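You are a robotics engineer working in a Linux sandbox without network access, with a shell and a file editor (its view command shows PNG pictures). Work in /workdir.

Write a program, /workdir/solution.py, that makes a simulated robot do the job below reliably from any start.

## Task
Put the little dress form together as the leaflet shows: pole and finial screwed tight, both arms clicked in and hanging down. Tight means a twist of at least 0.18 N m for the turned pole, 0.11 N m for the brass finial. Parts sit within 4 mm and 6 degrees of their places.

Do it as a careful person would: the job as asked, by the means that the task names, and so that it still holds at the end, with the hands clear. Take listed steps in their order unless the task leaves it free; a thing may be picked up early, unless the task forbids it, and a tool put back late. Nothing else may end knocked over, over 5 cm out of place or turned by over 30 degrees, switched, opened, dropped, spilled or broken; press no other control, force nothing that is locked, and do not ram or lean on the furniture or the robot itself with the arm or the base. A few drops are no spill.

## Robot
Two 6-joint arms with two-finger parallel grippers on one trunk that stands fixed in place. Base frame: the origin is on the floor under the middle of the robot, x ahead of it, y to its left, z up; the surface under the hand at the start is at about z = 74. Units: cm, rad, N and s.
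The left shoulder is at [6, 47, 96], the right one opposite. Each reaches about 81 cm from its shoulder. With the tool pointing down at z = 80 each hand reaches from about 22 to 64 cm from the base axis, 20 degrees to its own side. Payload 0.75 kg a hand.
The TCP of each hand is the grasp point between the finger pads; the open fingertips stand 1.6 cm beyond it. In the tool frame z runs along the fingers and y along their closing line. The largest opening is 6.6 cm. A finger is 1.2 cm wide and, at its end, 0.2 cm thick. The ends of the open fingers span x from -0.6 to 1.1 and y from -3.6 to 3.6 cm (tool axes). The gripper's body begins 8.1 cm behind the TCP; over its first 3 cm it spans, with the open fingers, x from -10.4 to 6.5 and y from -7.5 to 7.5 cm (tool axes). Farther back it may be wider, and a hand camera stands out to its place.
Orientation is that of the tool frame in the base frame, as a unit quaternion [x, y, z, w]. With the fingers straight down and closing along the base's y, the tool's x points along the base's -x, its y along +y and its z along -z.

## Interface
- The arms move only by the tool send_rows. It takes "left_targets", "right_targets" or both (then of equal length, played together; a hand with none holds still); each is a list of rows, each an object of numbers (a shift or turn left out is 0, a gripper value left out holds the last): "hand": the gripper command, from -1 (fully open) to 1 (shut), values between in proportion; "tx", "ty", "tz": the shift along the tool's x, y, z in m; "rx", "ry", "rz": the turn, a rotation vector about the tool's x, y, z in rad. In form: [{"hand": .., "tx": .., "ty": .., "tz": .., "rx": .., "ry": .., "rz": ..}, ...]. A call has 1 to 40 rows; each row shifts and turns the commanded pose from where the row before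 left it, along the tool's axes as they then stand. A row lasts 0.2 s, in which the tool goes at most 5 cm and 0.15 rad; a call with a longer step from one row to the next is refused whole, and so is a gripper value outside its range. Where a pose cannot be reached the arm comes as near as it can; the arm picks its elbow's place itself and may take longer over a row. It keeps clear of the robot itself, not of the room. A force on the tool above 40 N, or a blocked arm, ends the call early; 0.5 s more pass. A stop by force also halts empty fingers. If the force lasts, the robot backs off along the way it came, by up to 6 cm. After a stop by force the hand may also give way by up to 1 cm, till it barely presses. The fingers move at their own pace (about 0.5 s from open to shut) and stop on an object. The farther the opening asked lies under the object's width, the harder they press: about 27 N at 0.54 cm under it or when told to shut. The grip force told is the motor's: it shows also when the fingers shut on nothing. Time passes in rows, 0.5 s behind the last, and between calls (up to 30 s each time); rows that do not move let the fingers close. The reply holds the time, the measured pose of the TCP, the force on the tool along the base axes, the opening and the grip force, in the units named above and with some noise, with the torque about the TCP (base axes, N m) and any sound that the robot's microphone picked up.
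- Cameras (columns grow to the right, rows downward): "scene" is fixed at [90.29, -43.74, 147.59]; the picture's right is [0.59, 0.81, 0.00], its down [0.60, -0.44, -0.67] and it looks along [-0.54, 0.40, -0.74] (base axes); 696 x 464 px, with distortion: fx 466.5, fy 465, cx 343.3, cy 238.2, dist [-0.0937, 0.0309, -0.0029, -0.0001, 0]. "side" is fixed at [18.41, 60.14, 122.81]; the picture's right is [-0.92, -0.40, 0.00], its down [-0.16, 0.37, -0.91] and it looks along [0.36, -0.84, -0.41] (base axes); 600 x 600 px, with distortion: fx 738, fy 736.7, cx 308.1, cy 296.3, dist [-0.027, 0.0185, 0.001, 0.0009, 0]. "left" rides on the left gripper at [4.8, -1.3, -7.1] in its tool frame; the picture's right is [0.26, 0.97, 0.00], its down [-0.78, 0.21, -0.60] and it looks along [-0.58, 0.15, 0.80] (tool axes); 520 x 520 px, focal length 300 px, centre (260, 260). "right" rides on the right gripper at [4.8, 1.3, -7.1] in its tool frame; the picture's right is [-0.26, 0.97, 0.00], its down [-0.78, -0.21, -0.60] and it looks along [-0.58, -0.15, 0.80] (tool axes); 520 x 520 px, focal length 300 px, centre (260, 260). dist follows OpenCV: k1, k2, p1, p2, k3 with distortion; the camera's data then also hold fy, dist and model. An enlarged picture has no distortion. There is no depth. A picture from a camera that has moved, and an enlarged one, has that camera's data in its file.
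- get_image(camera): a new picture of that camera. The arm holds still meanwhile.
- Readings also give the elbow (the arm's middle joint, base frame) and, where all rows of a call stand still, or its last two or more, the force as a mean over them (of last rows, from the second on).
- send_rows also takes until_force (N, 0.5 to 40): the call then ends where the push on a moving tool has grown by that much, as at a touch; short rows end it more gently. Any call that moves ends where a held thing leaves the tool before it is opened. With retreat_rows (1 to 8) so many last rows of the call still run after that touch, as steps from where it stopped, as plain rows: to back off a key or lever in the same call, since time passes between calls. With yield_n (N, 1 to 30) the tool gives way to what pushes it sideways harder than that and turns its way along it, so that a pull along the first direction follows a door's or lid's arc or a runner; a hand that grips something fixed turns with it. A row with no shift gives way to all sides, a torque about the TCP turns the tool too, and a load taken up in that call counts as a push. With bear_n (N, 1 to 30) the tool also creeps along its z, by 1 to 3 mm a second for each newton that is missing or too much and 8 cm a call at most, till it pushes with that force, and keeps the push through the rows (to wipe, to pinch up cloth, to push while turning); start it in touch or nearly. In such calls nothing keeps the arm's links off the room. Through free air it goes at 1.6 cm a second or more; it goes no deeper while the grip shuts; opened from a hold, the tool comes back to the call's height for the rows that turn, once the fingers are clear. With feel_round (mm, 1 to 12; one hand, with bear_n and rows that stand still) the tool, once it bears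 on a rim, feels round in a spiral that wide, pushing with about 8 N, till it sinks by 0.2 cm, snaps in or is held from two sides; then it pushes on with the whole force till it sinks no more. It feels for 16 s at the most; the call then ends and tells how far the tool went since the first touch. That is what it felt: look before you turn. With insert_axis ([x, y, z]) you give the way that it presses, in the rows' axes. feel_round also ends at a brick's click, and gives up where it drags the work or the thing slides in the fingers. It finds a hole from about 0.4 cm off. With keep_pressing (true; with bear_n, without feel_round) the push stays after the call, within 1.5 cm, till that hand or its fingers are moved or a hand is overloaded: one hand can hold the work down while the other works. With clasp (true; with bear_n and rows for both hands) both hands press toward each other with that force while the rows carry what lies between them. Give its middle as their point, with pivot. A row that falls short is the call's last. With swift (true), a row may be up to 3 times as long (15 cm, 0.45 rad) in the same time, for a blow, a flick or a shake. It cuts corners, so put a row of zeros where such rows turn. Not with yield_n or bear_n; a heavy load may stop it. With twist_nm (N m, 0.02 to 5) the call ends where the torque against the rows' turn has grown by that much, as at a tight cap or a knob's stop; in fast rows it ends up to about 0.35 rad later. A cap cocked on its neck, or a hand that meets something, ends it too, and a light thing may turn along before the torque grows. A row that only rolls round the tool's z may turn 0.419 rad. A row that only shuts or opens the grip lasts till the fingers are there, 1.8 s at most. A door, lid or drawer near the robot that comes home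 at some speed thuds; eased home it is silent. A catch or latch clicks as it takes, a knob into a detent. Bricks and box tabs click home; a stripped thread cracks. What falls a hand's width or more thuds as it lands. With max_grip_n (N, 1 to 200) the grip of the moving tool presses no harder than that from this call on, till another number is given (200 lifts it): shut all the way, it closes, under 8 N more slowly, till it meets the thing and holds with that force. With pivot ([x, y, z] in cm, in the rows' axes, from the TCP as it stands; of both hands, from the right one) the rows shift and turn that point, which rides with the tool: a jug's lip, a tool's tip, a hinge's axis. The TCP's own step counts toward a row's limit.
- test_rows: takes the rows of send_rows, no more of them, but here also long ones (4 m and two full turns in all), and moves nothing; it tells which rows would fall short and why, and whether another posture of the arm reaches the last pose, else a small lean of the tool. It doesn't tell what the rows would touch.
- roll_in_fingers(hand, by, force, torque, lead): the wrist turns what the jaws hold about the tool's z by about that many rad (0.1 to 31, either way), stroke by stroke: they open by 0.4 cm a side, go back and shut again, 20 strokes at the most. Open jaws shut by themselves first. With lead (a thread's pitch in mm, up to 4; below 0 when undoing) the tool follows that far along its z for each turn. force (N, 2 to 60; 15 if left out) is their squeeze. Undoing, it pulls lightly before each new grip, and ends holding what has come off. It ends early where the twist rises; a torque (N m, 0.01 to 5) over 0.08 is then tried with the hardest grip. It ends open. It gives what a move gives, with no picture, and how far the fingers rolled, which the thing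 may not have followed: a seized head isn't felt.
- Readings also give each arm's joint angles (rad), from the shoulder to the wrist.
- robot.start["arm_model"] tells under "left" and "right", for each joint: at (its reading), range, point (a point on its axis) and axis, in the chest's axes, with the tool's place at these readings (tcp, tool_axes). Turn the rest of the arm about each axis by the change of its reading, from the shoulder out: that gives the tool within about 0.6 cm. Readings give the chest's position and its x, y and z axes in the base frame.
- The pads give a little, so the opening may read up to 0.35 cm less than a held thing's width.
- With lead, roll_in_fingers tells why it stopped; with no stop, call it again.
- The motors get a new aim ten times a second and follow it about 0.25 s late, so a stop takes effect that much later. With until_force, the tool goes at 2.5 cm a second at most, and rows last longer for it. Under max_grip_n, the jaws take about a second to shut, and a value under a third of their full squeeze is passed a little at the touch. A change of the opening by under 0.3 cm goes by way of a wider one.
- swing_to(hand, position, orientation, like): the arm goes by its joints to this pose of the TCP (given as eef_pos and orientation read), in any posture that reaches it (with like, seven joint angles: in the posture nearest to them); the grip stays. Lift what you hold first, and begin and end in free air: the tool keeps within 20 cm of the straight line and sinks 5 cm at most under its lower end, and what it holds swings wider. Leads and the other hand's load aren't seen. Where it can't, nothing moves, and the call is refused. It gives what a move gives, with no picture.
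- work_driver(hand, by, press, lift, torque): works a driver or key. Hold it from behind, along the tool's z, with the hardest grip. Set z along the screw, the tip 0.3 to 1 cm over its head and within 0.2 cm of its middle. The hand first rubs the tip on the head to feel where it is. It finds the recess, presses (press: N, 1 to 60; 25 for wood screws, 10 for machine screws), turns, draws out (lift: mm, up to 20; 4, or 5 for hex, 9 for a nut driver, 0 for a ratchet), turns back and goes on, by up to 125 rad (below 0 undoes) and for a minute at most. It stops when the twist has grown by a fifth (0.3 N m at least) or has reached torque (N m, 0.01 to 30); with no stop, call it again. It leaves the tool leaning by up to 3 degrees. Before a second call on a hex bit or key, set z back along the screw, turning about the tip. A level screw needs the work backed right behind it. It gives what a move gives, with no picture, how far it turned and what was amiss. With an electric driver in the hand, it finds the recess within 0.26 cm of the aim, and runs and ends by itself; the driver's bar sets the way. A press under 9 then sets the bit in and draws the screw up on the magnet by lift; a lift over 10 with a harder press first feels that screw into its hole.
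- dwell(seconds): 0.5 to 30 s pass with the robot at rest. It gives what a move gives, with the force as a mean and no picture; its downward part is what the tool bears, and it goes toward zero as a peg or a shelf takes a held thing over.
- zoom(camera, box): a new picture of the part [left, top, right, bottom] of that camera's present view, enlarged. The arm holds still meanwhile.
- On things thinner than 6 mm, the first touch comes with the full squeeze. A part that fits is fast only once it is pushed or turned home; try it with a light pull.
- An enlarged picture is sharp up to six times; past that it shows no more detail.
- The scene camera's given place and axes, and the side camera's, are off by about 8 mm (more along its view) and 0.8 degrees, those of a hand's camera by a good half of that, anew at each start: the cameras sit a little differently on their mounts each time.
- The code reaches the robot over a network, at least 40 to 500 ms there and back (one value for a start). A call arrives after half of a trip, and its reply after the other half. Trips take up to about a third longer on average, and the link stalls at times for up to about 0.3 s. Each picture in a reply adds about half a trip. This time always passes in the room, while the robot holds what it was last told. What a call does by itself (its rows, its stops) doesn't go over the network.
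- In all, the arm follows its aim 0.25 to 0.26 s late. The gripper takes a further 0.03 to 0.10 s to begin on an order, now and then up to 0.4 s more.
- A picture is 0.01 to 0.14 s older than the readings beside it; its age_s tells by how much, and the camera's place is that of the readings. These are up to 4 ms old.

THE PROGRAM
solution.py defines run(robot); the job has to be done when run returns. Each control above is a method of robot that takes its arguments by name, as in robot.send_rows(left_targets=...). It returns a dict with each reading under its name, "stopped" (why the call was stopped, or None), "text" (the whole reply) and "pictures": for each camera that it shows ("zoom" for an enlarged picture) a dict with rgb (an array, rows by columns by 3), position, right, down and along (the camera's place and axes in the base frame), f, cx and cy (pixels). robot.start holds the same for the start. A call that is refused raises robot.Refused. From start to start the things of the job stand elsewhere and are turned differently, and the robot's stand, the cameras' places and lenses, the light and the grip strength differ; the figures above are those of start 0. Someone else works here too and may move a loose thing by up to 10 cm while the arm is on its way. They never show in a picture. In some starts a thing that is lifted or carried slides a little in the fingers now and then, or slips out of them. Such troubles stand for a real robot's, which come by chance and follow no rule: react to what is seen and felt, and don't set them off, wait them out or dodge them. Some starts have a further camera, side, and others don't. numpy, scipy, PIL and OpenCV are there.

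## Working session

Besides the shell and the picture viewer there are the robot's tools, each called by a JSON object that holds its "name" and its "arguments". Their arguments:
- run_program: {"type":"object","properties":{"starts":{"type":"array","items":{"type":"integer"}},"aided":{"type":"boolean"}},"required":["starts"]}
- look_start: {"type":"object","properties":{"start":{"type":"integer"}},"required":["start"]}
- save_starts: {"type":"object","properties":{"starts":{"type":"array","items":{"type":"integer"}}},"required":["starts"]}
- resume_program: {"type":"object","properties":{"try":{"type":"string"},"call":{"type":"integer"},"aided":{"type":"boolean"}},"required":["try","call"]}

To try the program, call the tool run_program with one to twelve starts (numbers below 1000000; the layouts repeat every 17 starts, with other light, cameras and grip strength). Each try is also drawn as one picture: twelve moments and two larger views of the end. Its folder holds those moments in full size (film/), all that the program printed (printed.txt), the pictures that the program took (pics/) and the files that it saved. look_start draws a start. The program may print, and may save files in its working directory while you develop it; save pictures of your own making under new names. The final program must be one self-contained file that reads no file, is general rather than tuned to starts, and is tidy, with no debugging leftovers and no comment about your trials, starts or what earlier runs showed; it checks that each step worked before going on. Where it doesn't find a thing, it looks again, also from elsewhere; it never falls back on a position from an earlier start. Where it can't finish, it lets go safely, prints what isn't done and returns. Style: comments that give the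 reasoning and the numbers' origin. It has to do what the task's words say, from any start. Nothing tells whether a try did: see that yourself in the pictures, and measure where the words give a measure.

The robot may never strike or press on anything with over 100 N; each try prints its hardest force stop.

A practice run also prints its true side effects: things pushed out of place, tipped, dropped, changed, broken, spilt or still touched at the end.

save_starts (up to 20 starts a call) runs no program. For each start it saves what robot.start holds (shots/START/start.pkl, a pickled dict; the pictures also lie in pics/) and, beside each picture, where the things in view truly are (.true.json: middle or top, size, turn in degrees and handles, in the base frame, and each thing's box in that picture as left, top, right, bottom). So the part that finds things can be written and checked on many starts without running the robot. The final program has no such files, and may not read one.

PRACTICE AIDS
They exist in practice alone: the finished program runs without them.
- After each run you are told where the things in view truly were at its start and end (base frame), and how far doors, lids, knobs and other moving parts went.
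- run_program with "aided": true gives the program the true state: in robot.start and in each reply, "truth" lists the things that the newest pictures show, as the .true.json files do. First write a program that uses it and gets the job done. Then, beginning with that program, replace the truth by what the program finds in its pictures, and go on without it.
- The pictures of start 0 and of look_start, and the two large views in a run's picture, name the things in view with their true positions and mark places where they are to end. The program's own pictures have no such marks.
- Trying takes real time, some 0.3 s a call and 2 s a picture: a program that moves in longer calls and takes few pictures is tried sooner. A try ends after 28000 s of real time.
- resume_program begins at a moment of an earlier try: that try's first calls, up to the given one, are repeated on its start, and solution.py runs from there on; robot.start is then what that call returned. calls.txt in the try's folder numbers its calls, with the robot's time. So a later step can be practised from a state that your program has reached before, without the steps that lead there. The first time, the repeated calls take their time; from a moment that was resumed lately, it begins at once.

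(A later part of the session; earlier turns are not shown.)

```bash
cd /workdir; cat src/00_head.py src/10_geometry.py src/20_solids.py src/25_shapes.py
```

```text
"""Put the little dress form together, in the leaflet's order."""
import heapq
import itertools
import re
from collections import namedtuple

import cv2
import numpy as np
from scipy.spatial import ConvexHull
from scipy.spatial.transform import Rotation
# ---------------------------------------------------------------------------------------------
# Geometry and kinematics. Poses are 4x4 matrices, lengths cm, angles rad.
# ---------------------------------------------------------------------------------------------
UP = np.array([0.0, 0.0, 1.0])
DEG = np.pi / 180
TABLE_Z = 74.0


def unit(v):
    v = np.asarray(v, float)
    return v / (np.linalg.norm(v, axis=-1, keepdims=True) + 1e-12)


def about(axis, angle):
    """Rotation matrices about coordinate axis 0, 1 or 2; angle may be an array."""
    angle = np.asarray(angle, float)
    i, j = (axis + 1) % 3, (axis + 2) % 3
    R = np.zeros(angle.shape + (3, 3))
    R[..., axis, axis] = 1
    R[..., i, i] = R[..., j, j] = np.cos(angle)
    R[..., j, i] = np.sin(angle)
    R[..., i, j] = -np.sin(angle)
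    return R


def turn(vector):
    return cv2.Rodrigues(np.asarray(vector, float))[0]


def turn_of(R):
    return Rotation.from_matrix(R).as_rotvec()


def turn_between(a, b):
    """The smallest rotation that takes direction a to direction b."""
    axis = np.cross(a, b)
    return turn(unit(axis) * np.arctan2(np.linalg.norm(axis), np.dot(a, b)))


def angle_between(a, b):
    return np.arctan2(np.linalg.norm(np.cross(a, b)), np.dot(a, b))


def heading(v):
    return np.arctan2(v[1], v[0])


def level(azimuth):
    return np.array([np.cos(azimuth), np.sin(azimuth), 0.0])


def frame(p=(0, 0, 0), R=np.eye(3)):
    T = np.zeros(np.shape(R)[:-2] + (4, 4))
    T[..., :3, :3], T[..., :3, 3], T[..., 3, 3] = R, p, 1
    return T


def inverse(T):
    return frame(-T[:3, 3] @ T[:3, :3], T[:3, :3].T)


def carry(T, points):
    """Points given in frame T, expressed in T's parent frame."""
    return np.asarray(points, float) @ T[:3, :3].T + T[:3, 3]


def shifted(T, shift):
    return frame(T[:3, 3] + shift, T[:3, :3])


def nudged(T, twist):
    """T shifted by twist[:3] and turned about its own origin by twist[3:], in parent axes."""
    return frame(T[:3, 3] + twist[:3], turn(twist[3:]) @ T[:3, :3])


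def twist_between(A, B):
    return np.r_[B[:3, 3] - A[:3, 3], turn_of(B[:3, :3] @ A[:3, :3].T)]


def screws(axes, origin, point):
    """Twists (as columns) at `point` for unit shifts along, then turns about, three axes."""
    return np.block([[axes, np.cross(axes.T, point - origin).T], [np.zeros((3, 3)), axes]])


# Link lengths as robot.start["arm_model"] gives them. The upper arm is cranked (30 by 6 cm).
UPPER_ARM, CRANK, FOREARM, HAND = 30.587, 0.1959, 30.004, 19.975
TOOL_AXES = np.array([[0, 0, 1.0], [0, 1, 0], [-1, 0, 0]])
SHOULDER = {"left": np.array([6, 47, 96.0]), "right": np.array([6, -47, 96.0])}
MIRROR = {"left": np.array([-1, 1, 1, -1, 1, -1.0]), "right": np.ones(6)}
JOINT_LOW = np.array([-3.054, -1.815, 0.035, -3.054, -1.832, -3.054])
JOINT_HIGH = np.array([3.054, 1.221, 3.106, 3.054, 2.199, 3.054])


def chain(shoulder, q):
    """Tool pose, elbow, wrist and the six joint axes; q may be a stack of postures."""
    q = np.moveaxis(np.asarray(q, float), -1, 0)
    waist = about(2, q[0])
    elbow = shoulder + (waist @ about(1, q[1] + CRANK))[..., 2] * UPPER_ARM
    forearm = waist @ about(1, q[1] + q[2] - np.pi / 2)
    wrist = elbow + forearm[..., 0] * FOREARM
    rolled = forearm @ about(0, q[3])
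    R = rolled @ about(1, q[4]) @ about(0, q[5]) @ TOOL_AXES
    axes = [waist[..., 2], waist[..., 1], waist[..., 1], forearm[..., 0], rolled[..., 1], R[..., 2]]
    return frame(wrist + R[..., 2] * HAND, R), elbow, wrist, axes


def jacobian(shoulder, q, point=None):
    T, elbow, wrist, axes = chain(shoulder, q)
    point = T[:3, 3] if point is None else point
    origins = np.array([shoulder, shoulder, elbow, wrist, wrist, wrist])
    return np.vstack([np.cross(axes, point - origins).T, np.transpose(axes)])


def solve_arm(shoulder, T):
    """Both elbow-up postures (wrist bent down, wrist bent up) for a tool pose, or none."""
    R = T[:3, :3]
    w = T[:3, 3] - R[:, 2] * HAND - shoulder
    d = np.linalg.norm(w)
    if not 5 < d < UPPER_ARM + FOREARM:
        return []
    q0 = heading(w)
    q1 = (np.arctan2(np.hypot(w[0], w[1]), w[2]) - CRANK
          - np.arccos((UPPER_ARM ** 2 + d * d - FOREARM ** 2) / (2 * UPPER_ARM * d)))
    q2 = np.pi + CRANK - np.arccos((UPPER_ARM ** 2 + FOREARM ** 2 - d * d) / (2 * UPPER_ARM * FOREARM))
    M = (about(2, q0) @ about(1, q1 + q2 - np.pi / 2)).T @ R @ TOOL_AXES.T
    bend = np.arccos(np.clip(M[0, 0], -1, 1))
    return [np.array([q0, q1, q2, np.arctan2(s * M[1, 0], -s * M[2, 0]), s * bend,
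                      np.arctan2(s * M[0, 1], s * M[0, 2])]) for s in (1, -1)]


def tool_axes(azimuth, pitch=0.0, roll=0.0):
    """Fingers leaning from straight down toward `azimuth`; at roll 0 the camera trails below."""
    return about(2, azimuth) @ about(1, np.pi / 2 - pitch) @ about(0, roll) @ TOOL_AXES
# ---------------------------------------------------------------------------------------------
# Solids: what edges they show to a camera and what they hide
# ---------------------------------------------------------------------------------------------
OUTLINE, CREASE, TAPE = 0, 1, 2


def section_terms(phi):
    """Terms of a cross-section's radius. The last is the torso's bust, on the -y side."""
    off_front = np.abs((phi + 1.5 * np.pi) % (2 * np.pi) - np.pi)
    return np.stack([np.ones_like(phi), np.sin(phi), np.cos(2 * phi), np.sin(3 * phi),
                     np.cos(4 * phi), np.exp(-((off_front - 0.42) / 0.33) ** 2)], -1)


class Lathe:
    """A solid round its z axis. Profile rows run up the outside and down a bore:
    (height, kind of edge there, radius, further terms of an unround section)."""
    CELLS = 50  # per cm, in the table that tells inside from outside

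    def __init__(self, colour, profile, pose=np.eye(4)):
        self.colour, self.pose = colour, pose
        rows = np.array([list(row) + [0] * (8 - len(row)) for row in profile], float)
        self.z, self.kind, self.radius = rows[:, 0], rows[:, 1], rows[:, 2:]
        self.round = not self.radius[:, 1:].any()
        self.floor = self.z.min() - 0.1
        corners = np.c_[self.radius[:, 0], self.z - self.floor] * self.CELLS
        table = np.zeros(corners.max(0).astype(int)[::-1] + 8, np.uint8)
        corners[self.radius[:, 0] == 0, 0] = -5
        cv2.fillPoly(table, [np.round(corners * 16).astype(np.int32)], 1, shift=4)
        # Shrunk a little, so that a point on the surface does not hide itself.
        self.inside = cv2.erode(table, np.ones((5, 5), np.uint8))
        self.middle = UP * (self.z.min() + self.z.max()) / 2
        self.reach = np.hypot(np.abs(self.radius).sum(1), self.z - self.middle[2]).max()
        self.run = np.r_[0, np.cumsum(np.hypot(np.diff(self.z), np.diff(self.radius[:, 0])))]

    def surface(self, k, phi):
        """Point, tangent round the axis and tangent along the profile at row k (fractional)."""
        i = np.clip(k.astype(int), 0, len(self.z) - 2)
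        rise, growth = np.diff(self.z)[i], np.diff(self.radius, axis=0)[i]
        terms = self.radius[i] + growth * (k - i)[:, None]
        if self.round:
            r, r_phi, r_k = terms[:, 0], 0 * k, growth[:, 0]
        else:
            basis = section_terms(phi)
            r, r_k = (terms * basis).sum(1), (growth * basis).sum(1)
            r_phi = ((terms * section_terms(phi + 1e-3)).sum(1) - r) / 1e-3
        c, s = np.cos(phi), np.sin(phi)
        return (np.c_[r * c, r * s, self.z[i] + rise * (k - i)],
                np.c_[r_phi * c - r * s, r_phi * s + r * c, 0 * k], np.c_[r_k * c, r_k * s, rise])

    def facing(self, k, phi, eye):
        point, round_axis, along = self.surface(k, phi)
        return (unit(np.cross(round_axis, along)) * unit(eye - point)).sum(1)

    def edge_spots(self, eye, gap):
        """(k, phi, kind, runs along the profile) of edges seen from eye, about gap apart."""
        last = len(self.z) - 1
        rings = [i for i in range(last) if self.radius[i, 0] > 0]
        counts = [max(8, int(2 * np.pi * self.radius[i, 0] / gap)) for i in rings]
        k = np.repeat(rings, counts).astype(float)
        phi = np.concatenate([(np.arange(n) + i % 2 / 2) * 2 * np.pi / n for i, n in zip(rings, counts)])
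        below, above = (self.facing((k + d) % last, phi, eye) for d in (-1e-3, 1e-3))
        kind = np.where(below * above < 0, OUTLINE, self.kind[k.astype(int)])
        shown = (below * above < 0) | ((kind > 0) & (np.minimum(below, above) > 0.25 * (kind == TAPE)))
        # Between the rings the outline lies where the surface turns away from the eye.
        steps = np.interp(np.arange(gap / 2, self.run[-1], gap), self.run, np.arange(last + 1))
        around = np.linspace(0, 2 * np.pi, 37)
        f = self.facing(np.repeat(steps, 37), np.tile(around, len(steps)), eye).reshape(-1, 37)
        i, j = np.nonzero(f[:, :-1] * f[:, 1:] < 0)
        limb = around[j] + around[1] * f[i, j] / (f[i, j] - f[i, j + 1])
        return (np.r_[k[shown], steps[i]], np.r_[phi[shown], limb], np.r_[kind[shown], 0 * i],
                np.r_[np.zeros(shown.sum(), bool), np.ones(len(i), bool)])

    def edges(self, eye, gap):
        k, phi, kind, lengthwise = self.edge_spots(carry(inverse(self.pose), eye), gap)
        point, round_axis, along = self.surface(k, phi)
        tangent = unit(np.where(lengthwise[:, None], along, round_axis))
        return carry(self.pose, point), tangent @ self.pose[:3, :3].T, kind

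    def skin(self, eye, count=60):
        """Points spread over the side that faces the eye."""
        fine = np.linspace(0, len(self.z) - 1, 200)
        area = np.cumsum(np.gradient(np.interp(fine, np.arange(len(self.z)), self.run))
                         * np.interp(fine, np.arange(len(self.z)), self.radius[:, 0]) + 1e-9)
        k = np.interp((np.arange(count) + 0.5) / count * area[-1], area, fine)
        phi = np.arange(count) * 2.39996  # the golden angle spreads them evenly
        front = self.facing(k, phi, carry(inverse(self.pose), eye)) > 0.35
        return carry(self.pose, self.surface(k[front], phi[front])[0])

    def hides(self, points, eye):
        back = inverse(self.pose)
        points, eye = carry(back, points), carry(back, eye)
        ray = unit(eye - points)
        nearest = ((self.middle - points) * ray).sum(1)
        half = np.sqrt(np.maximum(self.reach ** 2 + nearest ** 2 - ((self.middle - points) ** 2).sum(1), 0))
        start = np.maximum(nearest - half, 0.03)
        end = np.minimum(nearest + half, np.linalg.norm(eye - points, axis=1))
        hit = end > start
        if hit.any():
            t = start[hit, None] + (end - start)[hit, None] * np.linspace(0, 1, 50) ** 1.5
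            x, y, z = np.moveaxis(points[hit, None] + ray[hit, None] * t[..., None], -1, 0)
            r = np.hypot(x, y)
            if not self.round:
                terms = np.stack([np.interp(z, self.z[1:-1], c[1:-1]) for c in self.radius.T], -1)
                r *= terms[..., 0] / (terms * section_terms(np.arctan2(y, x))).sum(-1)
            rows, columns = self.inside.shape
            hit[hit] = self.inside[np.clip(np.rint((z - self.floor) * self.CELLS).astype(int), 0, rows - 1),
                                   np.minimum(np.rint(r * self.CELLS).astype(int), columns - 1)].any(1)
        return hit


class Block:
    """A convex solid given by its corners."""

    def __init__(self, corners):
        self.corners = np.array(corners, float)
        hull = ConvexHull(self.corners)
        self.planes = np.unique(hull.equations.round(4), axis=0)
        ridges = {tuple(sorted(pair)) for face in hull.simplices for pair in itertools.combinations(face, 2)}
        self.shell = np.vstack([np.linspace(a, b, int(np.linalg.norm(a - b) / 2.5) + 2)
                                for a, b in self.corners[np.array(list(ridges))]])
        self.shell = np.unique(self.shell.round(2), axis=0)

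    def distance(self, points):
        """A lower bound of the distance from the solid; negative inside."""
        return (points @ self.planes[:, :3].T + self.planes[:, 3]).max(-1)

    def hides(self, points, eye, margin=0.08):
        a = points @ self.planes[:, :3].T + self.planes[:, 3] - margin
        b = self.planes[:, :3] @ eye + self.planes[:, 3] - margin
        crossing = a / np.where(a == b, 1, a - b)
        enter, leave = np.where(a > 0, crossing, 0).max(1), np.where(b > 0, crossing, 1).min(1)
        return (enter < leave) & ~((a > 0) & (b > 0)).any(1)


def box(x, y, z):
    return Block(list(itertools.product(x, y, z)))


def hidden(points, eye, screens):
    """Which points lie behind one of the screens, each a (pose, solids) pair."""
    out = np.zeros(len(points), bool)
    for pose, solids in screens:
        back = inverse(pose)
        local, local_eye = carry(back, points), carry(back, eye)
        for solid in solids:
            if not out.all():
                out[~out] = solid.hides(local[~out], local_eye)
    return out
# The parts, measured from enlarged pictures. Each has its origin in the middle of its underside,
# but for the padded arm: its origin is where the peg leaves the washer, the peg runs along x.
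FOOT = [Lathe("iron", [(0, 0, 0), (0, 0, 5.484), (0.402, 0, 5.476), (0.512, 0, 5.405), (1.27, 0, 2.697),
                       (1.851, 0, 1.715), (2.2, 1, 1.7), (2.2, 0, 0)]),
        Lathe("steel", [(2.2, 0, 0), (2.2, 1, 0.29), (3.864, 0, 0.29), (4, 0, 0.19), (4, 0, 0)])]
DISH = [Lathe("brass", [(0, 0, 0.39), (0, 0, 2.362), (0.308, 0, 2.781), (1.42, 1, 2.784), (1.42, 1, 2.634),
                        (0.632, 1, 2.536), (0.424, 1, 0.339), (0, 0, 0.39)])]
POLE = [Lathe("wood", [(0, 0, 0), (0, 0, 1.368), (0.6, 0, 1.38), (1.12, 0, 0.9), (1.618, 0, 0.891),
                       (2.889, 0, 1.304), (3.593, 0, 1.283), (4.238, 0, 1.235), (5.212, 0, 0.906),
                       (5.86, 0, 0.79), (6.15, 0, 1.17), (6.45, 1, 1.19), (6.5, 0, 0)]),
        Lathe("steel", [(6.5, 0, 0), (6.5, 1, 0.5), (12.178, 0, 0.495), (12.6, 0, 0.294), (12.6, 0, 0)])]
COLLAR = [Lathe("brass", [(0, 0, 0.55), (0, 0, 1.354), (0.14, 0, 1.51), (1.221, 1, 1.504), (1.375, 1, 1.356),
                          (1.38, 1, 0.62), (1.271, 1, 0.54), (0, 0, 0.55)])]
CAP = [Lathe("wood", [(0, 0, 0.3), (0, 0, 1.374), (0.136, 0, 1.527), (0.854, 0, 1.532), (0.998, 0, 1.163),
                      (1.004, 1, 0.279), (0, 0, 0.3)])]
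FINIAL = [Lathe("brass", [(0, 0, 0), (0, 0, 0.831), (0.237, 0, 0.848), (0.633, 0, 0.601), (0.993, 0, 0.638),
                          (1.42, 0, 1.136), (2.337, 0, 1.206), (3.063, 0, 0.515), (3.584, 0, 0.102), (3.6, 0, 0)])]
SOCKET = np.array([5.0, 0.1, 15.48])  # mouth of the hole in the shoulder on the torso's +x side
TORSO = [Lathe("linen", [(0, 0, 0), (0, 0, 3.83, 0.08, 0.58, 0, 0.07), (1.2, 0, 3.95, 0.1, 0.6, 0, 0.07),
                         (2.56, 2, 4.03, 0.12, 0.61, 0.01, 0.07), (4.2, 0, 3.62, 0.13, 0.58, 0, 0.06),
                         (6.0, 0, 3.03, 0.08, 0.48, 0, 0.06), (7.72, 2, 2.59, 0, 0.35, 0, 0.04),
                         (9.4, 0, 2.77, -0.06, 0.37, 0, 0.04), (11, 0, 3.07, -0.17, 0.42, -0.05, 0, 0.22),
                         (12.46, 2, 3.31, -0.2, 0.53, -0.07, 0.03, 0.75), (14, 0, 3.25, -0.24, 0.61, 0, 0, 0.09),
                         (15.6, 0, 2.92, 0.03, 0.88, 0.09, 0.11), (16.8, 0, 2.5, 0.25, 1.01, 0.13, 0.26),
                         (17.6, 0, 1.87, 0.15, 0.55, 0.08, 0.08), (18.38, 2, 1.4, 0.1, 0.01),
                         (20, 1, 1.31, 0, 0.01), (20, 0, 0)]),
         Lathe("brass", [(20, 0, 0), (20, 1, 0.235), (21.81, 0, 0.235), (21.9, 0, 0.16), (21.9, 0, 0)])]
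TORSO += [Lathe("wood", [(3.6, 0, 0.31), (3.92, 0, 1.045), (4.92, 1, 1.05), (5, 0, 0.97), (5, 0, 0.44),
                         (4.87, 1, 0.31), (3.6, 0, 0.31)], frame(SOCKET * [0, 1, 1], about(1, s * np.pi / 2)))
          for s in (1, -1)]
ARM = [Lathe("linen", [(-14.55, 0, 0), (-14.52, 0, 0.22), (-14.3, 0, 0.5), (-13.84, 0, 0.63), (-7, 0, 0.87),
                       (0, 0, 1.08), (0.51, 0, 0.95), (0.82, 0, 0.69), (1, 0, 0.3), (1, 0, 0)],
             frame((-1.11, 0, 0.4), about(1, 0.074))),
       Lathe("wood", [(-0.6, 0, 0), (-0.6, 0, 0.95), (0, 1, 0.95), (0, 0, 0)], frame(R=about(1, np.pi / 2))),
       Lathe("brass", [(0, 0, 0), (0, 1, 0.295), (0.74, 0, 0.29), (0.98, 0, 0.15), (0.98, 0, 0)],
             frame(R=about(1, np.pi / 2)))]
```

```bash
cd /workdir; cat src/30_picture.py src/35_search.py src/40_belief.py
```

```text
# ---------------------------------------------------------------------------------------------
# Pictures: fitting a known shape to the edges in one picture
# ---------------------------------------------------------------------------------------------
def camera_pose(picture):
    u, _, vt = np.linalg.svd(np.c_[picture["right"], picture["down"], picture["along"]])
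    return frame(picture["position"], u @ vt)


class View:
    """A picture without distortion and the best present guess at its camera's pose."""

    def __init__(self, picture):
        self.rgb = np.ascontiguousarray(picture["rgb"])
        self.pose = camera_pose(picture)
        self.focal = float(picture["f"])
        self.centre = np.array([picture["cx"], picture["cy"]]) - 0.5  # pixel centres count from 0
        if picture.get("dist") is not None:
            given, wanted = (np.array([[self.focal, 0, self.centre[0]], [0, fy, self.centre[1]], [0, 0, 1]])
                             for fy in (picture["fy"], self.focal))
            self.rgb = cv2.undistort(self.rgb, given, np.array(picture["dist"], float), None, wanted)
        self.size = np.array(self.rgb.shape[1::-1])
        # The root evens out the grain between dark and bright areas.
        self.tone = np.sqrt(cv2.GaussianBlur(self.rgb.astype(np.float32), (0, 0), 0.7) + 4)
        self.slope = [cv2.Sobel(self.tone, cv2.CV_32F, i, 1 - i, scale=1 / 8) for i in (1, 0)]
        self.grain = max(float(np.median(np.linalg.norm(self.slope[0][::4, ::4], axis=2))), 0.04)

    @property
    def eye(self):
        return self.pose[:3, 3]

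    def project(self, points):
        local = (np.asarray(points, float) - self.eye) @ self.pose[:3, :3]
        return local[..., :2] / np.maximum(local[..., 2:], 1e-3) * self.focal + self.centre

    def ray(self, pixel):
        return unit(self.pose[:3, :3] @ np.r_[(pixel - self.centre) / self.focal, 1])

    def on_plane(self, pixel, z):
        ray = self.ray(pixel)
        return self.eye + ray * (z - self.eye[2]) / min(ray[2], -1e-3)

    def shows(self, points, screens=()):
        pixel = self.project(points)
        seen = ((pixel > 3) & (pixel < self.size - 4)).all(1)
        seen[seen] = ~hidden(points[seen], self.eye, screens)
        return seen

    def pixel_rates(self, points, origin):
        """How the points' pixels move with a twist about origin: shape (n, 2, 6)."""
        R = self.pose[:3, :3]
        local = (points - self.eye) @ R
        by_shift = (R.T[:2] - (local[:, :2] / local[:, 2:])[..., None] * R[:, 2]) \
            * (self.focal / local[:, 2])[:, None, None]
        return np.concatenate([by_shift, np.cross((points - origin)[:, None], by_shift)], 2)

    def edge_maps(self, scale=1.0, window=np.s_[:, :]):
        """For each of eight directions of the normal, how clearly an edge runs near each pixel."""
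        gx, gy = (g[window] for g in self.slope)
        xx, xy, yy = (gx * gx).sum(2), (gx * gy).sum(2), (gy * gy).sum(2)
        for c, s, _ in map(level, np.arange(8) * np.pi / 8):
            across = c * c * xx + 2 * c * s * xy + s * s * yy
            power = np.maximum(across - 3 * (xx + yy - across), 0)
            support = cv2.dilate((power / (power + (4 * self.grain) ** 2)).astype(np.float32), np.ones((3, 3)))
            support = cv2.resize(support, None, fx=scale, fy=scale, interpolation=cv2.INTER_AREA)
            yield cv2.GaussianBlur(support, (0, 0), 0.8)

    def edge_strength(self, pixel, normal, kind, reach, tape_px):
        """Strength of an edge (or of a dark line) in half-pixel steps along each normal."""
        steps = np.arange(-reach, reach + 0.1, 0.5)
        tangent = normal[:, ::-1] * [-1, 1]

        def sample(image, rows=slice(None), offset=0.0):
            line = pixel[rows, None] + normal[rows, None] * (steps + offset)[:, None]
            return sum(cv2.remap(image, (line + d * tangent[rows, None]).astype(np.float32), None,
                                 cv2.INTER_LINEAR, borderMode=cv2.BORDER_REPLICATE) for d in (-1.5, 0, 1.5)) / 3

        gx, gy = sample(self.slope[0]), sample(self.slope[1])
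        across, along = (((gx * d[:, :1, None] + gy * d[:, 1:, None]) ** 2).sum(2) for d in (normal, tangent))
        strength = np.sqrt(np.maximum(across - 3 * along, 0))
        tape = kind == TAPE
        if tape.any():
            one, middle, other = (sample(self.tone, tape, d).sum(2) for d in (-tape_px, 0, tape_px))
            strength[tape] = np.maximum(np.minimum(one, other) - middle, 0) / 4
        return steps, strength


class Edges:
    """The edges that a shape at `pose` would show in a view; without screens, also beyond its rim."""

    def __init__(self, view, solids, pose, screens, spacing=5):
        distance = np.linalg.norm(pose[:3, 3] - view.eye)
        self.px_per_cm = view.focal / distance
        eye = carry(inverse(pose), view.eye)
        gap = max(spacing / self.px_per_cm, 0.08)
        found = [solid.edges(eye, gap) for solid in solids]
        points, tangent, kind = map(np.concatenate, zip(*found))
        stuffed = np.repeat([solid.colour == "linen" for solid in solids], [len(f[0]) for f in found])
        own = ~hidden(points, eye, [(np.eye(4), solids)])
        seen = own.copy()
        if screens is not None:
            seen[own] = view.shows(carry(pose, points[own]), screens)
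        self.share = seen.sum() / max(own.sum(), 1)
        self.points, self.tangent, self.kind = points[seen], tangent[seen], kind[seen]
        # The shapes are good to about 0.12 mm, stuffed ones to 0.4 mm. Such an error runs on
        # along an edge for 1 and 2.5 cm, so the points there share it.
        self.blur = np.where(stuffed[seen], 0.04, 0.012) * view.focal / np.linalg.norm(self.points - eye, axis=1)
        self.shared_variance = self.blur ** 2 * np.maximum(np.where(stuffed[seen], 2.5, 1) / gap, 1)

    def pixels(self, view, pose):
        pixel = view.project(carry(pose, self.points))
        tangent = unit(view.project(carry(pose, self.points + 0.01 * self.tangent)) - pixel)
        return pixel, tangent[:, ::-1] * [1, -1]

    def peaks(self, view, pose, reach):
        """Pixels, normals, and for each the offsets and weights of the edges found nearby."""
        pixel, normal = self.pixels(view, pose)
        steps, s = view.edge_strength(pixel, normal, self.kind, reach, max(2.0, 0.12 * self.px_per_cm))
        a, b, c = s[:, :-2], s[:, 1:-1], s[:, 2:]
        peak = (b > a) & (b >= c)
        offset = steps[1:-1] + peak * 0.25 * (a - c) / np.minimum(a - 2 * b + c, -1e-6)
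        # Clear of the grain counts most; among clear edges the stronger one is preferred.
        weight = peak * b ** 4 / (b ** 4 + (2.2 * view.grain) ** 4) * (0.5 + 0.5 * b / (b + 0.5))
        return pixel, normal, offset, weight


def direction_of(normal):
    return np.rint(np.arctan2(normal[:, 1], normal[:, 0]) / np.pi * 8).astype(int) % 8


def nearest_edge(offset, weight, now, width):
    """Soft choice among the edges near each point: their mean offset and the trust in it."""
    pull = weight * np.exp(-0.5 * ((offset - now[:, None]) / width[:, None]) ** 2)
    total = pull.sum(1)
    return (pull * offset).sum(1) / (total + 1e-9), total / (total + 0.15)


def best_shift(view, pixel, normal, kind, spread):
    """The shift in the picture, within the 2x2 covariance `spread`, that lays most edges."""
    reach = min(3.2 * np.sqrt(np.linalg.eigvalsh(spread)[-1]), 200)
    scale = min(1.0, 30 / reach)
    n = int(reach * scale) + 1
    low, high = np.floor(pixel.min(0) - reach - 4).astype(int), np.ceil(pixel.max(0) + reach + 4).astype(int)
    low, high = np.maximum(low, 0), np.minimum(high, view.size)
    direction = direction_of(normal)
    cells = np.rint((pixel - low + 0.5) * scale - 0.5).astype(int) + 2
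    votes = np.zeros((2 * n + 1, 2 * n + 1))
    for d, support in enumerate(view.edge_maps(scale, np.s_[low[1]:high[1], low[0]:high[0]])):
        support = np.pad(support, n + 2)
        for x, y in cells[direction == d]:
            votes += support[y:y + 2 * n + 1, x:x + 2 * n + 1]
    shifts = np.stack(np.meshgrid(np.arange(-n, n + 1), np.arange(-n, n + 1)), -1) / scale
    unlikely = ((shifts @ np.linalg.inv(spread + np.eye(2))) * shifts).sum(-1)
    return shifts.reshape(-1, 2)[np.argmax(votes / len(kind) - 0.006 * unlikely)], 1 / scale


class Fit:
    """A shape fitted to a view, starting from a guess whose twist has covariance `prior`."""
    PIXEL_SD = 1.0  # neighbouring edge points share their errors, so each counts for little

    def __init__(self, view, solids, guess, prior, screens):
        self.pose, self.support, self.share, self.count = guess, 0.0, 0.0, 0
        edges = Edges(view, solids, guess, screens)
        self.share = edges.share
        if len(edges.points) < 10:
            return
        stiffness = np.linalg.inv(prior + 1e-10 * np.eye(6))
        rates = view.pixel_rates(carry(guess, edges.points), guess[:3, 3])
        mean = rates.mean(0)
        spread = mean @ prior @ mean.T
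        width = np.sqrt(np.einsum("nij,jk,nik->", rates, prior, rates) / len(rates))
        if width > 3:
            shift, cell = best_shift(view, *edges.pixels(view, guess), edges.kind, spread)
            gain = prior @ mean.T @ np.linalg.inv(spread + 0.25 * np.eye(2))
            self.pose = nudged(guess, gain @ shift)
            left = prior - gain @ mean @ prior
            width = max(1.5 * cell, np.sqrt(np.einsum("nij,jk,nik->", rates, left, rates) / len(rates)))
        widths = np.geomspace(np.clip(width, 1.5, 9), 0.8, 4 if width < 3 else 7)
        for step, width in enumerate(widths):
            if step in (0, 3) and np.abs(self.pose - guess).max() > 0.03:
                edges = Edges(view, solids, self.pose, screens)
                if len(edges.points) < 10:
                    return
            wide = np.hypot(width, edges.blur)
            pixel, normal, offset, weight = edges.peaks(view, self.pose, np.ceil(2.5 * wide.max() + 1))
            rates = view.pixel_rates(carry(self.pose, edges.points), self.pose[:3, 3])
            J = np.einsum("ni,nij->nj", normal, rates)
            so_far, move = twist_between(guess, self.pose), np.zeros(6)
            for _ in range(3):
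                target, trust = nearest_edge(offset, weight, J @ move, wide)
                weighted = J.T * trust / (max(width, self.PIXEL_SD) ** 2 + edges.shared_variance)
                self.information = weighted @ J
                self.evidence = weighted @ (target + J @ so_far)
                move = np.linalg.solve(self.information + stiffness, self.evidence) - so_far
            self.pose = nudged(self.pose, move)
        self.twist = so_far + move
        self.surprise = self.twist @ stiffness @ self.twist
        self.edges, self.share, self.count = edges, edges.share, len(trust)
        self.support = float(nearest_edge(offset, weight, J @ move, np.hypot(0.85, edges.blur))[1].mean() / 0.85)
# ---------------------------------------------------------------------------------------------
# Searching a picture for a part that may lie anywhere on the table
# ---------------------------------------------------------------------------------------------
BENCH = np.array([[20.0, -45.0], [74.0, 45.0]])  # corners of the area that either hand reaches
# Log ratios to the table's colour (brightness, red to blue, red to green), and their scatter.
COLOURS = {"brass": ((-0.85, 1.05, 0.24), (0.6, 0.45, 0.1)), "iron": ((-1.15, -0.03, 0), (0.35, 0.09, 0.06)),
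           "wood": ((-1.05, 0.42, 0.24), (0.45, 0.22, 0.12)), "linen": ((-0.3, 0.16, 0.05), (0.5, 0.09, 0.05))}


def grid(low, high, step):
    """Points on the table between two corners, as rows of an array."""
    x, y = np.meshgrid(np.arange(low[0], high[0], step), np.arange(low[1], high[1], step), indexing="ij")
    return np.c_[x.ravel(), y.ravel(), np.full(x.size, TABLE_Z)]


def pick(image, pixel, *layer):
    """The image's values at these pixels; those of its rim for pixels outside."""
    x, y = np.moveaxis(np.rint(pixel).astype(int), -1, 0)
    return image[(np.clip(y, 0, image.shape[0] - 1), np.clip(x, 0, image.shape[1] - 1), *layer)]


class Search:
    def __init__(self, view, screens):
        self.view, self.screens = view, [(inverse(view.pose) @ pose, solids) for pose, solids in screens]
        table = grid(BENCH[0] + 10, BENCH[1] - 15, 1)
        colours = pick(view.tone, view.project(table[view.shows(table)])) if view.shows(table).sum() > 50 \
            else view.tone[::8, ::8].reshape(-1, 3)
        # The table is the brighter half of what shows there.
        light = colours.sum(1)
        red, green, blue = np.moveaxis(2 * np.log(view.tone / np.median(colours[light >= np.median(light)], 0)), -1, 0)
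        shade = np.dstack([(red + green + blue) / 3, red - blue, red - green])
        self.likeness = {name: np.exp(-0.5 * (((shade - mean) / sd) ** 2).sum(2)).astype(np.float16)
                         for name, (mean, sd) in COLOURS.items()}
        support = np.dstack(list(view.edge_maps()))
        # Print and wood grain have edges of all directions, which count for nothing.
        self.support = (support - 0.6 * np.sort(support, 2)[..., 2:3]).astype(np.float16)
        gradient = np.sqrt(sum((g ** 2).sum(2) for g in view.slope))
        plain = (shade[..., 0] > -0.6) & (np.abs(shade[..., 1] - 0.03) < 0.14) & (gradient < 0.25 + 3 * view.grain)
        self.plain = cv2.erode(cv2.medianBlur(plain.astype(np.uint8), 3), np.ones((5, 5), np.uint8)) > 0

    def refresh(self):
        """Set the view's pose by what has been learnt about its camera since."""
        view, camera = self.view, self.view.camera
        view.pose = camera.pose if view.joints is None else camera.parent.tool(view.joints) @ camera.local

    def robot_screens(self):
        return [(self.view.pose @ pose, solids) for pose, solids in self.screens]

    def colour_match(self, solids, pose, screens):
        """How well the faces that the part turns to the camera have their colours. Small pieces of
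        another colour count for more than their area, for they tell which way round it lies."""
        eye, total, weight = carry(inverse(pose), self.view.eye), 0.0, 1e-9
        for solid in solids:
            if solid.colour in COLOURS:
                points = solid.skin(eye, 60 if solid is solids[0] else 30)
                points = carry(pose, points[~hidden(points, eye, [(np.eye(4), solids)])])
                scores = pick(self.likeness[solid.colour], self.view.project(points[self.view.shows(points, screens)]))
                total, weight = total + scores.sum(dtype=float), weight + len(scores)
        return total / weight

    def guesses(self, solids, rests, taken):
        """The best poses, by edges and colour, among the poses of rest shifted all over the table,
        leaving out where the `taken` convex things show. An outline serves for a tile of 18 cm."""
        view, found, body = self.view, [], solids[0]
        likeness = self.likeness[body.colour].astype(np.float32)
        for corners in taken:
            if ((corners - view.eye) @ view.pose[:3, 2]).min() > 1:
                cv2.fillConvexPoly(likeness, cv2.convexHull(np.rint(view.project(corners)).astype(np.int32)), 0)
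        promising = cv2.blur(likeness, (7, 7)) > 0.25 + 0.1 * (body.colour == "linen")
        for corner in grid(*BENCH, 18):
            step = np.clip(2 * np.linalg.norm(corner + [9, 9, 0] - view.eye) / view.focal, 0.2, 0.4)
            spots = grid(corner, corner + 18, max(step, 0.05 * body.reach))
            core = spots + carry(rests[0] @ body.pose, body.middle)
            spots = spots[view.shows(core) & pick(promising, view.project(core))]
            for rest in rests if len(spots) else ():
                pose, shifts = shifted(rest, spots.mean(0)), (spots - spots.mean(0))[:, None]
                skin = carry(pose, body.skin(carry(inverse(pose), view.eye), 40))
                tint = pick(likeness, view.project(skin + shifts)).mean(1) if len(skin) else np.zeros(1)
                if tint.max() < 0.35:
                    continue
                shifts, tint = shifts[tint >= 0.35], tint[tint >= 0.35]
                edges = Edges(view, solids[:1], pose, None, 7)
                directions = direction_of(edges.pixels(view, pose)[1])
                lines = pick(self.support, view.project(carry(pose, edges.points) + shifts), directions)
                score = lines[:, edges.kind != TAPE].mean(1, np.float32) + 0.4 * tint
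                for _ in range(3):
                    best = score.argmax()
                    found.append((score[best], shifted(pose, shifts[best, 0])))
                    score[np.linalg.norm(shifts - shifts[best], axis=2)[:, 0] < 1.5] = 0
        return distinct(found, 5)


def distinct(scored, count):
    """The best few of these (score, pose) pairs that lie 1.5 cm or 20 degrees apart."""
    kept = []
    for _, pose in sorted(scored, key=lambda pair: -pair[0]):
        if len(kept) < count and all(np.abs(twist_between(pose, other) * [1, 1, 1, 4, 4, 4]).max() > 1.5
                                     for other in kept):
            kept.append(pose)
    return kept
# ---------------------------------------------------------------------------------------------
# Belief: one Kalman filter over the arms' errors, the cameras' mounts and the parts' poses
# ---------------------------------------------------------------------------------------------
class Belief:
    """Holds the joint covariance. Each node keeps its own estimate and takes corrections."""

    def __init__(self):
        self.covariance, self.nodes = np.zeros((0, 0)), []

    def add(self, node, sd):
        node.belief, node.slot = self, len(self.covariance) + np.arange(len(sd))
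        self.covariance = np.pad(self.covariance, (0, len(sd)))
        self.nodes.append(node)
        self.forget(node.slot, sd)

    def forget(self, slot, sd):
        self.covariance[slot], self.covariance[:, slot] = 0, 0
        self.loosen(slot, sd)

    def loosen(self, slot, sd):
        self.covariance[slot, slot] += np.square(sd)

    def save(self):
        return self.covariance.copy(), [dict(vars(node)) for node in self.nodes]

    def restore(self, saved):
        self.covariance = saved[0].copy()
        for node, state in zip(self.nodes, saved[1]):
            vars(node).update(state)

    def blank(self):
        return np.zeros((6, len(self.covariance)))

    def spread(self, H):
        return H @ self.covariance @ H.T

    def update(self, H, information, evidence):
        """Take in a measurement of H @ state, given in information form (may be singular)."""
        PH = self.covariance @ H.T
        gain = PH @ np.linalg.inv(np.eye(len(H)) + information @ H @ PH)
        self.covariance -= gain @ information @ PH.T
        self.covariance = (self.covariance + self.covariance.T) / 2
        change = gain @ evidence
        for node in self.nodes:
            node.correct(change[node.slot])


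class Linkage:
    """Where an arm's tool truly is. The readings are off by joint offsets (the task's 2 to 6
    degrees) and by the place of the arm's base; a small wandering error covers the rest."""
    SD = np.r_[0.03, 0.02, 0.02, 0.05, 0.04, 0.04, [0.5] * 3, 0.007, 0.007, 1e-4]
    WANDER_SD = np.r_[[0.07] * 3, [0.003] * 3]

    def __init__(self, belief, side):
        self.shoulder, self.joints = SHOULDER[side], np.zeros(6)
        self.errors = np.zeros(18)  # joint offsets, twist of the base, wandering twist of the tool
        belief.add(self, np.r_[self.SD, self.WANDER_SD])

    def correct(self, change):
        self.errors = self.errors + change

    def base(self):
        return nudged(frame(self.shoulder), self.errors[6:12]) @ frame(-self.shoulder)

    def tool(self, q):
        T = self.base() @ chain(self.shoulder, q + self.errors[:6])[0]
        return frame(T[..., :3, 3] + self.errors[12:15], turn(self.errors[15:]) @ T[..., :3, :3])

    def postures(self, T):
        """The joint readings at which the tool truly is at T."""
        T = inverse(self.base()) @ nudged(T, -self.errors[12:])
        return [q - self.errors[:6] for q in solve_arm(self.shoulder, T)]

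    @property
    def pose(self):
        return self.tool(self.joints)

    def sensitivity(self, point):
        H = self.belief.blank()
        H[:, self.slot] = np.hstack([jacobian(self.shoulder, self.joints + self.errors[:6], point),
                                     screws(np.eye(3), self.shoulder, point),
                                     screws(np.eye(3), self.pose[:3, 3], point)])
        return H

    def moved_to(self, q):
        """The wandering error fades with the way that the joints have gone."""
        keep = np.exp(-np.abs(q - self.joints).sum() / 0.8)
        self.joints, slot = q, self.slot[12:]
        self.errors[12:] *= keep
        self.belief.covariance[slot] *= keep
        self.belief.covariance[:, slot] *= keep
        self.belief.loosen(slot, self.WANDER_SD * np.sqrt(1 - keep ** 2))


class Body:
    """A camera or a part. It rides on a parent (an arm or a part), or stands in the room."""

    def __init__(self, belief, parent, local, sd):
        self.parent, self.local = parent, local
        belief.add(self, sd)

    def correct(self, change):
        self.local = nudged(self.local, change)

    @property
    def pose(self):
        return self.local if self.parent is None else self.parent.pose @ self.local

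    def sensitivity(self, point):
        H = self.belief.blank() if self.parent is None else self.parent.sensitivity(point)
        axes = np.eye(3) if self.parent is None else self.parent.pose[:3, :3]
        H[:, self.slot] = screws(axes, self.pose[:3, 3], point)
        return H

    def put(self, parent, pose, sd):
        """Start afresh at this pose in the room, from now on riding on parent."""
        self.parent, self.local = parent, pose if parent is None else inverse(parent.pose) @ pose
        self.belief.forget(self.slot, sd)
```

```bash
cd /workdir; cat src/50_hand.py
```

```text
# ---------------------------------------------------------------------------------------------
# One arm with its gripper: readings, rows, and moves that make up for the joints' friction
# ---------------------------------------------------------------------------------------------
OPEN = 6.6
TIP = 1.6  # the fingertips stand this far beyond the TCP


class Trouble(Exception):
    """A step did not work out as planned."""


class Link:
    """The robot's controls. Notes what the microphone picks up, and makes a refusal a Trouble."""

    def __init__(self, robot):
        self.robot, self.start, self.sounds = robot, robot.start, []

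    def __getattr__(self, control):
        def call(**arguments):
            try:
                reply = getattr(self.robot, control)(**arguments)
            except self.robot.Refused as refusal:
                raise Trouble(f"{control} was refused: {refusal}")
            self.sounds += re.findall("snap|click|pop|crack", str(reply.get("heard")))
            return reply
        return call


def finger(side):
    """A finger at no opening. Rows: z, half width, and the inner and outer face's y."""
    sections = [(TIP, 0.65, 0, 0.2), (-1, 1.5, 0.15, 1.25), (-4.5, 2.7, 0.45, 2.4), (-6, 3.3, 0.55, 2.7),
                (-8.7, 2.4, 0.65, 2.7)]
    return Block([(x, side * y, z) for z, half, *faces in sections for x in (-half, half) for y in faces])


FINGERS = {side: finger(side) for side in (1, -1)}
# The jaws' rail, the motor housing, the camera, and the bracket on the side opposite the camera.
PALM = [box((-3.4, 3.4), (-7.5, 7.5), (-12, -8.1)), box((-3.2, 3.2), (-3.2, 3.2), (-23, -12)),
        box((3, 6.9), (-3.2, 3.2), (-11.5, -7.1)), box((-12, -3), (-2.7, 2.7), (-16.5, -10.5))]


def roomy(q):
    """How far the arm is from meeting itself: the wrist its own column or upper arm, and the
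    bracket on the gripper the forearm."""
    tool, elbow, wrist, _ = chain(np.zeros(3), q)
    forearm = np.einsum("...i,...ij->...j", unit(elbow - wrist), tool[..., :3, :3])
    corners = np.array([[-12, y, HAND - 16.5] for y in (-2.7, 0, 2.7)])
    along = np.maximum(forearm @ corners.T, 0)
    bracket = np.sqrt((corners ** 2).sum(1) - along ** 2).min(-1) - 2.5
    column = np.maximum(np.linalg.norm(wrist[..., :2], axis=-1) - 12, wrist[..., 2] - 20)
    return np.minimum(bracket, np.minimum(column, np.linalg.norm(wrist, axis=-1) - 16))


def strain(q):
    """The shoulder's torque (N m) with the iron foot in the hand: weights times their levers."""
    tool, elbow, wrist, _ = chain(np.zeros(3), q)
    return sum(weight * np.linalg.norm(point[..., :2], axis=-1) / 100
               for weight, point in ((8.1, elbow), (7.7, wrist), (10.5, tool[..., :3, 3])))


class Camera(Body):
    def __init__(self, belief, parent, local, sd, name, robot):
        super().__init__(belief, parent, local, sd)
        self.name, self.lens = name, View(robot.start["pictures"][name])

    def preview(self, pose=None):
        """A view that serves to tell where things would show."""
        self.lens.pose = self.pose if pose is None else pose
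        return self.lens


class Hand:
    """Friction leaves each joint free play: it stands still while its command is within BAND
    (measured by reversing each joint) and trails by half of that while it moves. So commands lead
    by that half. A steady sag does not matter: `command` is reckoned anew from each joint that moved."""
    BAND = np.array([9, 17, 13, 3, 4, 8]) * 1e-3
    STIFFNESS = np.array([43, 265, 227, 78, 37, 10.4]) * 100  # N cm per rad, from force against lag
    GRAIN = 6e-4  # a change of a joint below this is not worth asking for
    REVERSAL = np.array([1.2, 2, 2, 4, 3, 4]) * 1e-3  # and below this not worth crossing the band for
    STRAIGHT = 0.22  # a wrist bent by less is too near its singular posture

    def __init__(self, robot, belief, side):
        self.robot, self.side, self.shoulder = robot, side, SHOULDER[side]
        self.linkage = Linkage(belief, side)
        self.read(robot.start)
        self.command, self.way = self.joints, np.zeros(6)
        self.shut, self.held, self.way_out = False, None, None
        self.strength = 11.8  # N m; the shoulder stalls at about 12.5, though it holds and lowers more
        self.mount = inverse(self.read_pose) @ camera_pose(robot.start["pictures"][side])
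        self.camera = Camera(belief, self.linkage, self.mount, [0.35] * 3 + [0.007] * 3, side, robot)

    @property
    def joints(self):
        return self.linkage.joints

    @property
    def pose(self):
        return self.linkage.pose

    def read(self, reply):
        name = self.side + "_"
        self.gap, self.grip_force = reply[name + "finger_gap"], reply[name + "grasp_force"]
        self.force, self.moment = np.array(reply[name + "wrist_force"]), np.array(reply[name + "moment"])
        self.read_pose = frame(reply[name + "eef_pos"], Rotation.from_quat(reply[name + "orientation"]).as_matrix())
        self.locate(self.read_pose, np.delete(reply[name + "joint angles"], 2) * MIRROR[self.side], 7e-4)

    def locate(self, pose, q, q_sd):
        """Joint angles from the tool's pose, which is read more finely than they are."""
        sd = np.repeat([0.015, 7e-4], 3)
        J = jacobian(self.shoulder, q) / sd[:, None]
        error = twist_between(chain(self.shoulder, q)[0], pose) / sd
        self.linkage.moved_to(q + np.linalg.solve(J.T @ J + np.eye(6) / q_sd ** 2, J.T @ error))

    def solids(self, pose=None, gap=None):
        """The gripper as (pose, solids) pairs."""
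        pose, gap = self.pose if pose is None else pose, self.gap if gap is None else gap
        return [(pose, PALM)] + [(pose @ frame((0, side * gap / 2, 0)), [f]) for side, f in FINGERS.items()]

    def postures(self, pose, spare=0.06):
        """Joint readings that bring the tool to pose, clear of the limits, the nearest first."""
        fit = [q for q in self.linkage.postures(pose)
               if (q > JOINT_LOW + spare).all() and (q < JOINT_HIGH - spare).all()
               and q[2] > 0.3 + 2 * spare and abs(q[4]) > self.STRAIGHT / 2 + 2 * spare and roomy(q) > 15 * spare]
        return sorted(fit, key=lambda q: np.abs(q - self.joints).sum())

    def posture(self, pose, near=None, spare=0.01):
        """The posture for a pose that lies on the same branch as the present one."""
        near = self.joints if near is None else near
        for q in self.postures(pose, spare):
            if np.abs(q - near).max() < 1.2:
                return q
        raise Trouble(f"the {self.side} arm does not reach there")

    def rows(self, commands, gap=None):
        poses = chain(self.shoulder, np.array([self.command, *commands]))[0]
        rows = []
        for before, after in zip(poses, poses[1:]):
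            step = inverse(before) @ after
            rows.append(dict(zip(("tx", "ty", "tz", "rx", "ry", "rz"),
                                 map(float, np.r_[step[:3, 3] / 100, turn_of(step[:3, :3])]))))
        if gap is not None:
            rows[0]["hand"], self.shut = 1 - 2 * gap / OPEN, False
        return rows

    def send(self, rows, **options):
        for first in range(0, len(rows), 40):
            reply = self.robot.send_rows(**{self.side + "_targets": rows[first:first + 40]}, **options)
            self.read(reply)
            if reply["stopped"]:
                break
        return reply

    def follow(self, path, rest=2, gap=None):
        """Run through the postures of path, a row each, then put the commands back into the
        middle of the bands so that the joints stop creeping. Returns what is left to go."""
        start = q = self.joints
        commands, way = [], np.zeros(6)
        for goal in path:
            moving = np.abs(goal - q) > self.GRAIN
            way = np.where(moving, np.sign(goal - q), way)
            q = np.where(moving, goal, q)
            if not commands:
                commands.append(start + way * self.BAND / 2)
            commands.append(q + way * self.BAND / 2)
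        reply = self.send(self.rows(commands + commands[-1:] * rest + [q], gap))
        left = q - self.joints
        stuck = np.abs(self.joints - start) < self.GRAIN
        self.command, self.way = np.where(stuck, q, self.joints), np.zeros(6)
        if reply["stopped"]:
            self.command = self.joints
            raise Trouble(f"the {self.side} arm was stopped: {reply['stopped']}")
        return left

    def travel(self, waypoints, speed=3.5, gap=None):
        """Go through postures on straight lines of the joints, easing off at each corner."""
        path, q = [], self.joints
        for goal in waypoints:
            if q[4] * goal[4] < 0:
                # Rows cannot tell the robot which way to pass a straight wrist; a swing can.
                edge = np.sign(q[4]) * self.STRAIGHT
                before, after = (q + (goal - q) * np.clip((q[4] - e) / (q[4] - goal[4]), 0, 1) for e in (edge, -edge))
                self.follow(path + self.eased(q, before, speed), 1, gap)
                self.swing(after)
                path, q = [], self.joints
            path += self.eased(q, goal, speed)
            q = goal
        self.follow(path, 3, gap)

    def eased(self, q, goal, speed):
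        """Rows may be 5 cm and 0.15 rad long; the eased line is pi/2 faster in its middle."""
        poses = chain(self.shoulder, np.linspace(q, goal, 30))[0]
        length = max(np.linalg.norm(np.diff(poses[:, :3, 3], axis=0), axis=1).max() * 29 / speed,
                     np.linalg.norm(np.diff(poses[:, :3, :3], axis=0), axis=(1, 2)).max() * 29 / 0.18,
                     np.abs(goal - q).max() / 0.16)
        count = int(length * np.pi / 2) + 1
        return [q + (goal - q) * (1 - np.cos(np.pi * i / count)) / 2 for i in range(1, count + 1)]

    def swing(self, q):
        pose = chain(self.shoulder, q)[0]
        self.read(self.robot.swing_to(hand=self.side, position=pose[:3, 3].tolist(),
                                      orientation=Rotation.from_matrix(pose[:3, :3]).as_quat().tolist(),
                                      like=np.insert(q * MIRROR[self.side], 2, 0).tolist()))
        self.command, self.way = self.joints, np.zeros(6)

    def line(self, goal, pace):
        """Postures along the straight line of the tool to goal, pace cm apart."""
        start, path = self.pose, [self.joints]
        twist = twist_between(start, goal)
        count = int(max(np.linalg.norm(twist[:3]) / pace, np.linalg.norm(twist[3:]) / 0.08)) + 1
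        for i in range(1, count + 1):
            path.append(self.posture(nudged(start, twist * i / count), path[-1]))
        return path[1:]

    def glide(self, goal, pace=1.0):
        self.follow(self.line(goal, pace))
        return twist_between(self.pose, goal)

    def settle(self, goal, within=0.07, tries=4, lever=0.0):
        """Bring the tool to goal in free air, judged at `lever` cm beyond the TCP. The robot's
        aims scatter by about 0.5 mm, so this is partly a matter of trying again."""
        point = np.array([0, 0, lever])
        for attempt in range(tries + 1):
            off = max(np.linalg.norm(carry(goal, point) - carry(self.pose, point)),
                      5 * np.linalg.norm(twist_between(self.pose, goal)[3:]))
            if off < within or attempt == tries:
                return off
            self.glide(goal)

    def feed(self, goal, axis=None, gain=0.5):
        """One row to goal, and the joints stay at the edges of their bands: the steadiest way to
        make a short move. Only a share of the last error is made up, since about half of it is
        scatter; none along `axis`, where it may come from a touch. Returns what is left to go."""
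        expected = self.command - self.way * self.BAND / 2
        error = self.joints - expected
        if axis is not None:
            J = jacobian(self.shoulder, self.joints)
            error -= np.linalg.solve(J, np.r_[axis, 0, 0, 0]) * (axis @ J[:3] @ error)
        error *= np.where(self.way == 0, np.sign(gain), gain)
        step = self.posture(goal) - expected - error
        way = np.where(np.abs(step) > self.REVERSAL, np.sign(step), self.way)
        moves = step * way > 0
        self.command = self.command + moves * error
        command = self.command + moves * step + (way - self.way) * self.BAND / 2
        if self.send(self.rows([command]) + [{}])["stopped"]:
            self.command, self.way = self.joints, np.zeros(6)
            raise Trouble(f"the {self.side} arm met something hard")
        self.command, self.way = command, way
        return twist_between(self.pose, goal)[:3]

    def push(self, goal, force, step=0.3, gain=0.0):
        """Go on to goal in steps; True if the push grows by `force` first. While all joints keep
        going one way their friction is steady, and the force reads to about 1 N."""
        axis = unit(goal[:3, 3] - self.pose[:3, 3])
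        ahead = (goal[:3, 3] - self.linkage.tool(self.command - self.way * self.BAND / 2)[:3, 3]) @ axis
        left, free = (goal[:3, 3] - self.pose[:3, 3]) @ axis, self.force @ axis
        while left > step / 2:
            ahead -= step
            lag = self.feed(shifted(goal, -axis * ahead), axis, gain) @ axis
            before, left = left, ahead + lag
            if free - self.force @ axis > force or lag > 1 + force / 5:
                return True
            if before - left > step / 2:
                free = (free + self.force @ axis) / 2
        return False

    def roll(self, angle, **options):
        """Turn the last joint alone; rows that do only that may be 0.419 rad long."""
        count = int(abs(angle) / 0.41) + 1
        stopped = self.send([{"rz": float(angle / count)}] * count, **options)["stopped"]
        self.command = self.command + [0, 0, 0, 0, 0, angle]
        if stopped:
            self.command, self.way = self.joints, np.zeros(6)
        return stopped

    def lean(self, force, point):
        """The change of the command that makes the arm press with this force at the point."""
        return jacobian(self.shoulder, self.joints, point)[:3].T @ force / self.STIFFNESS

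    def relax(self):
        """Stop pushing."""
        q = self.joints
        self.send(self.rows([q]))
        self.command, self.way = q, np.zeros(6)

    def grip(self, gap, force=200):
        self.shut = gap == 0
        self.send([{"hand": float(1 - 2 * min(gap, OPEN) / OPEN)}], max_grip_n=force)
```

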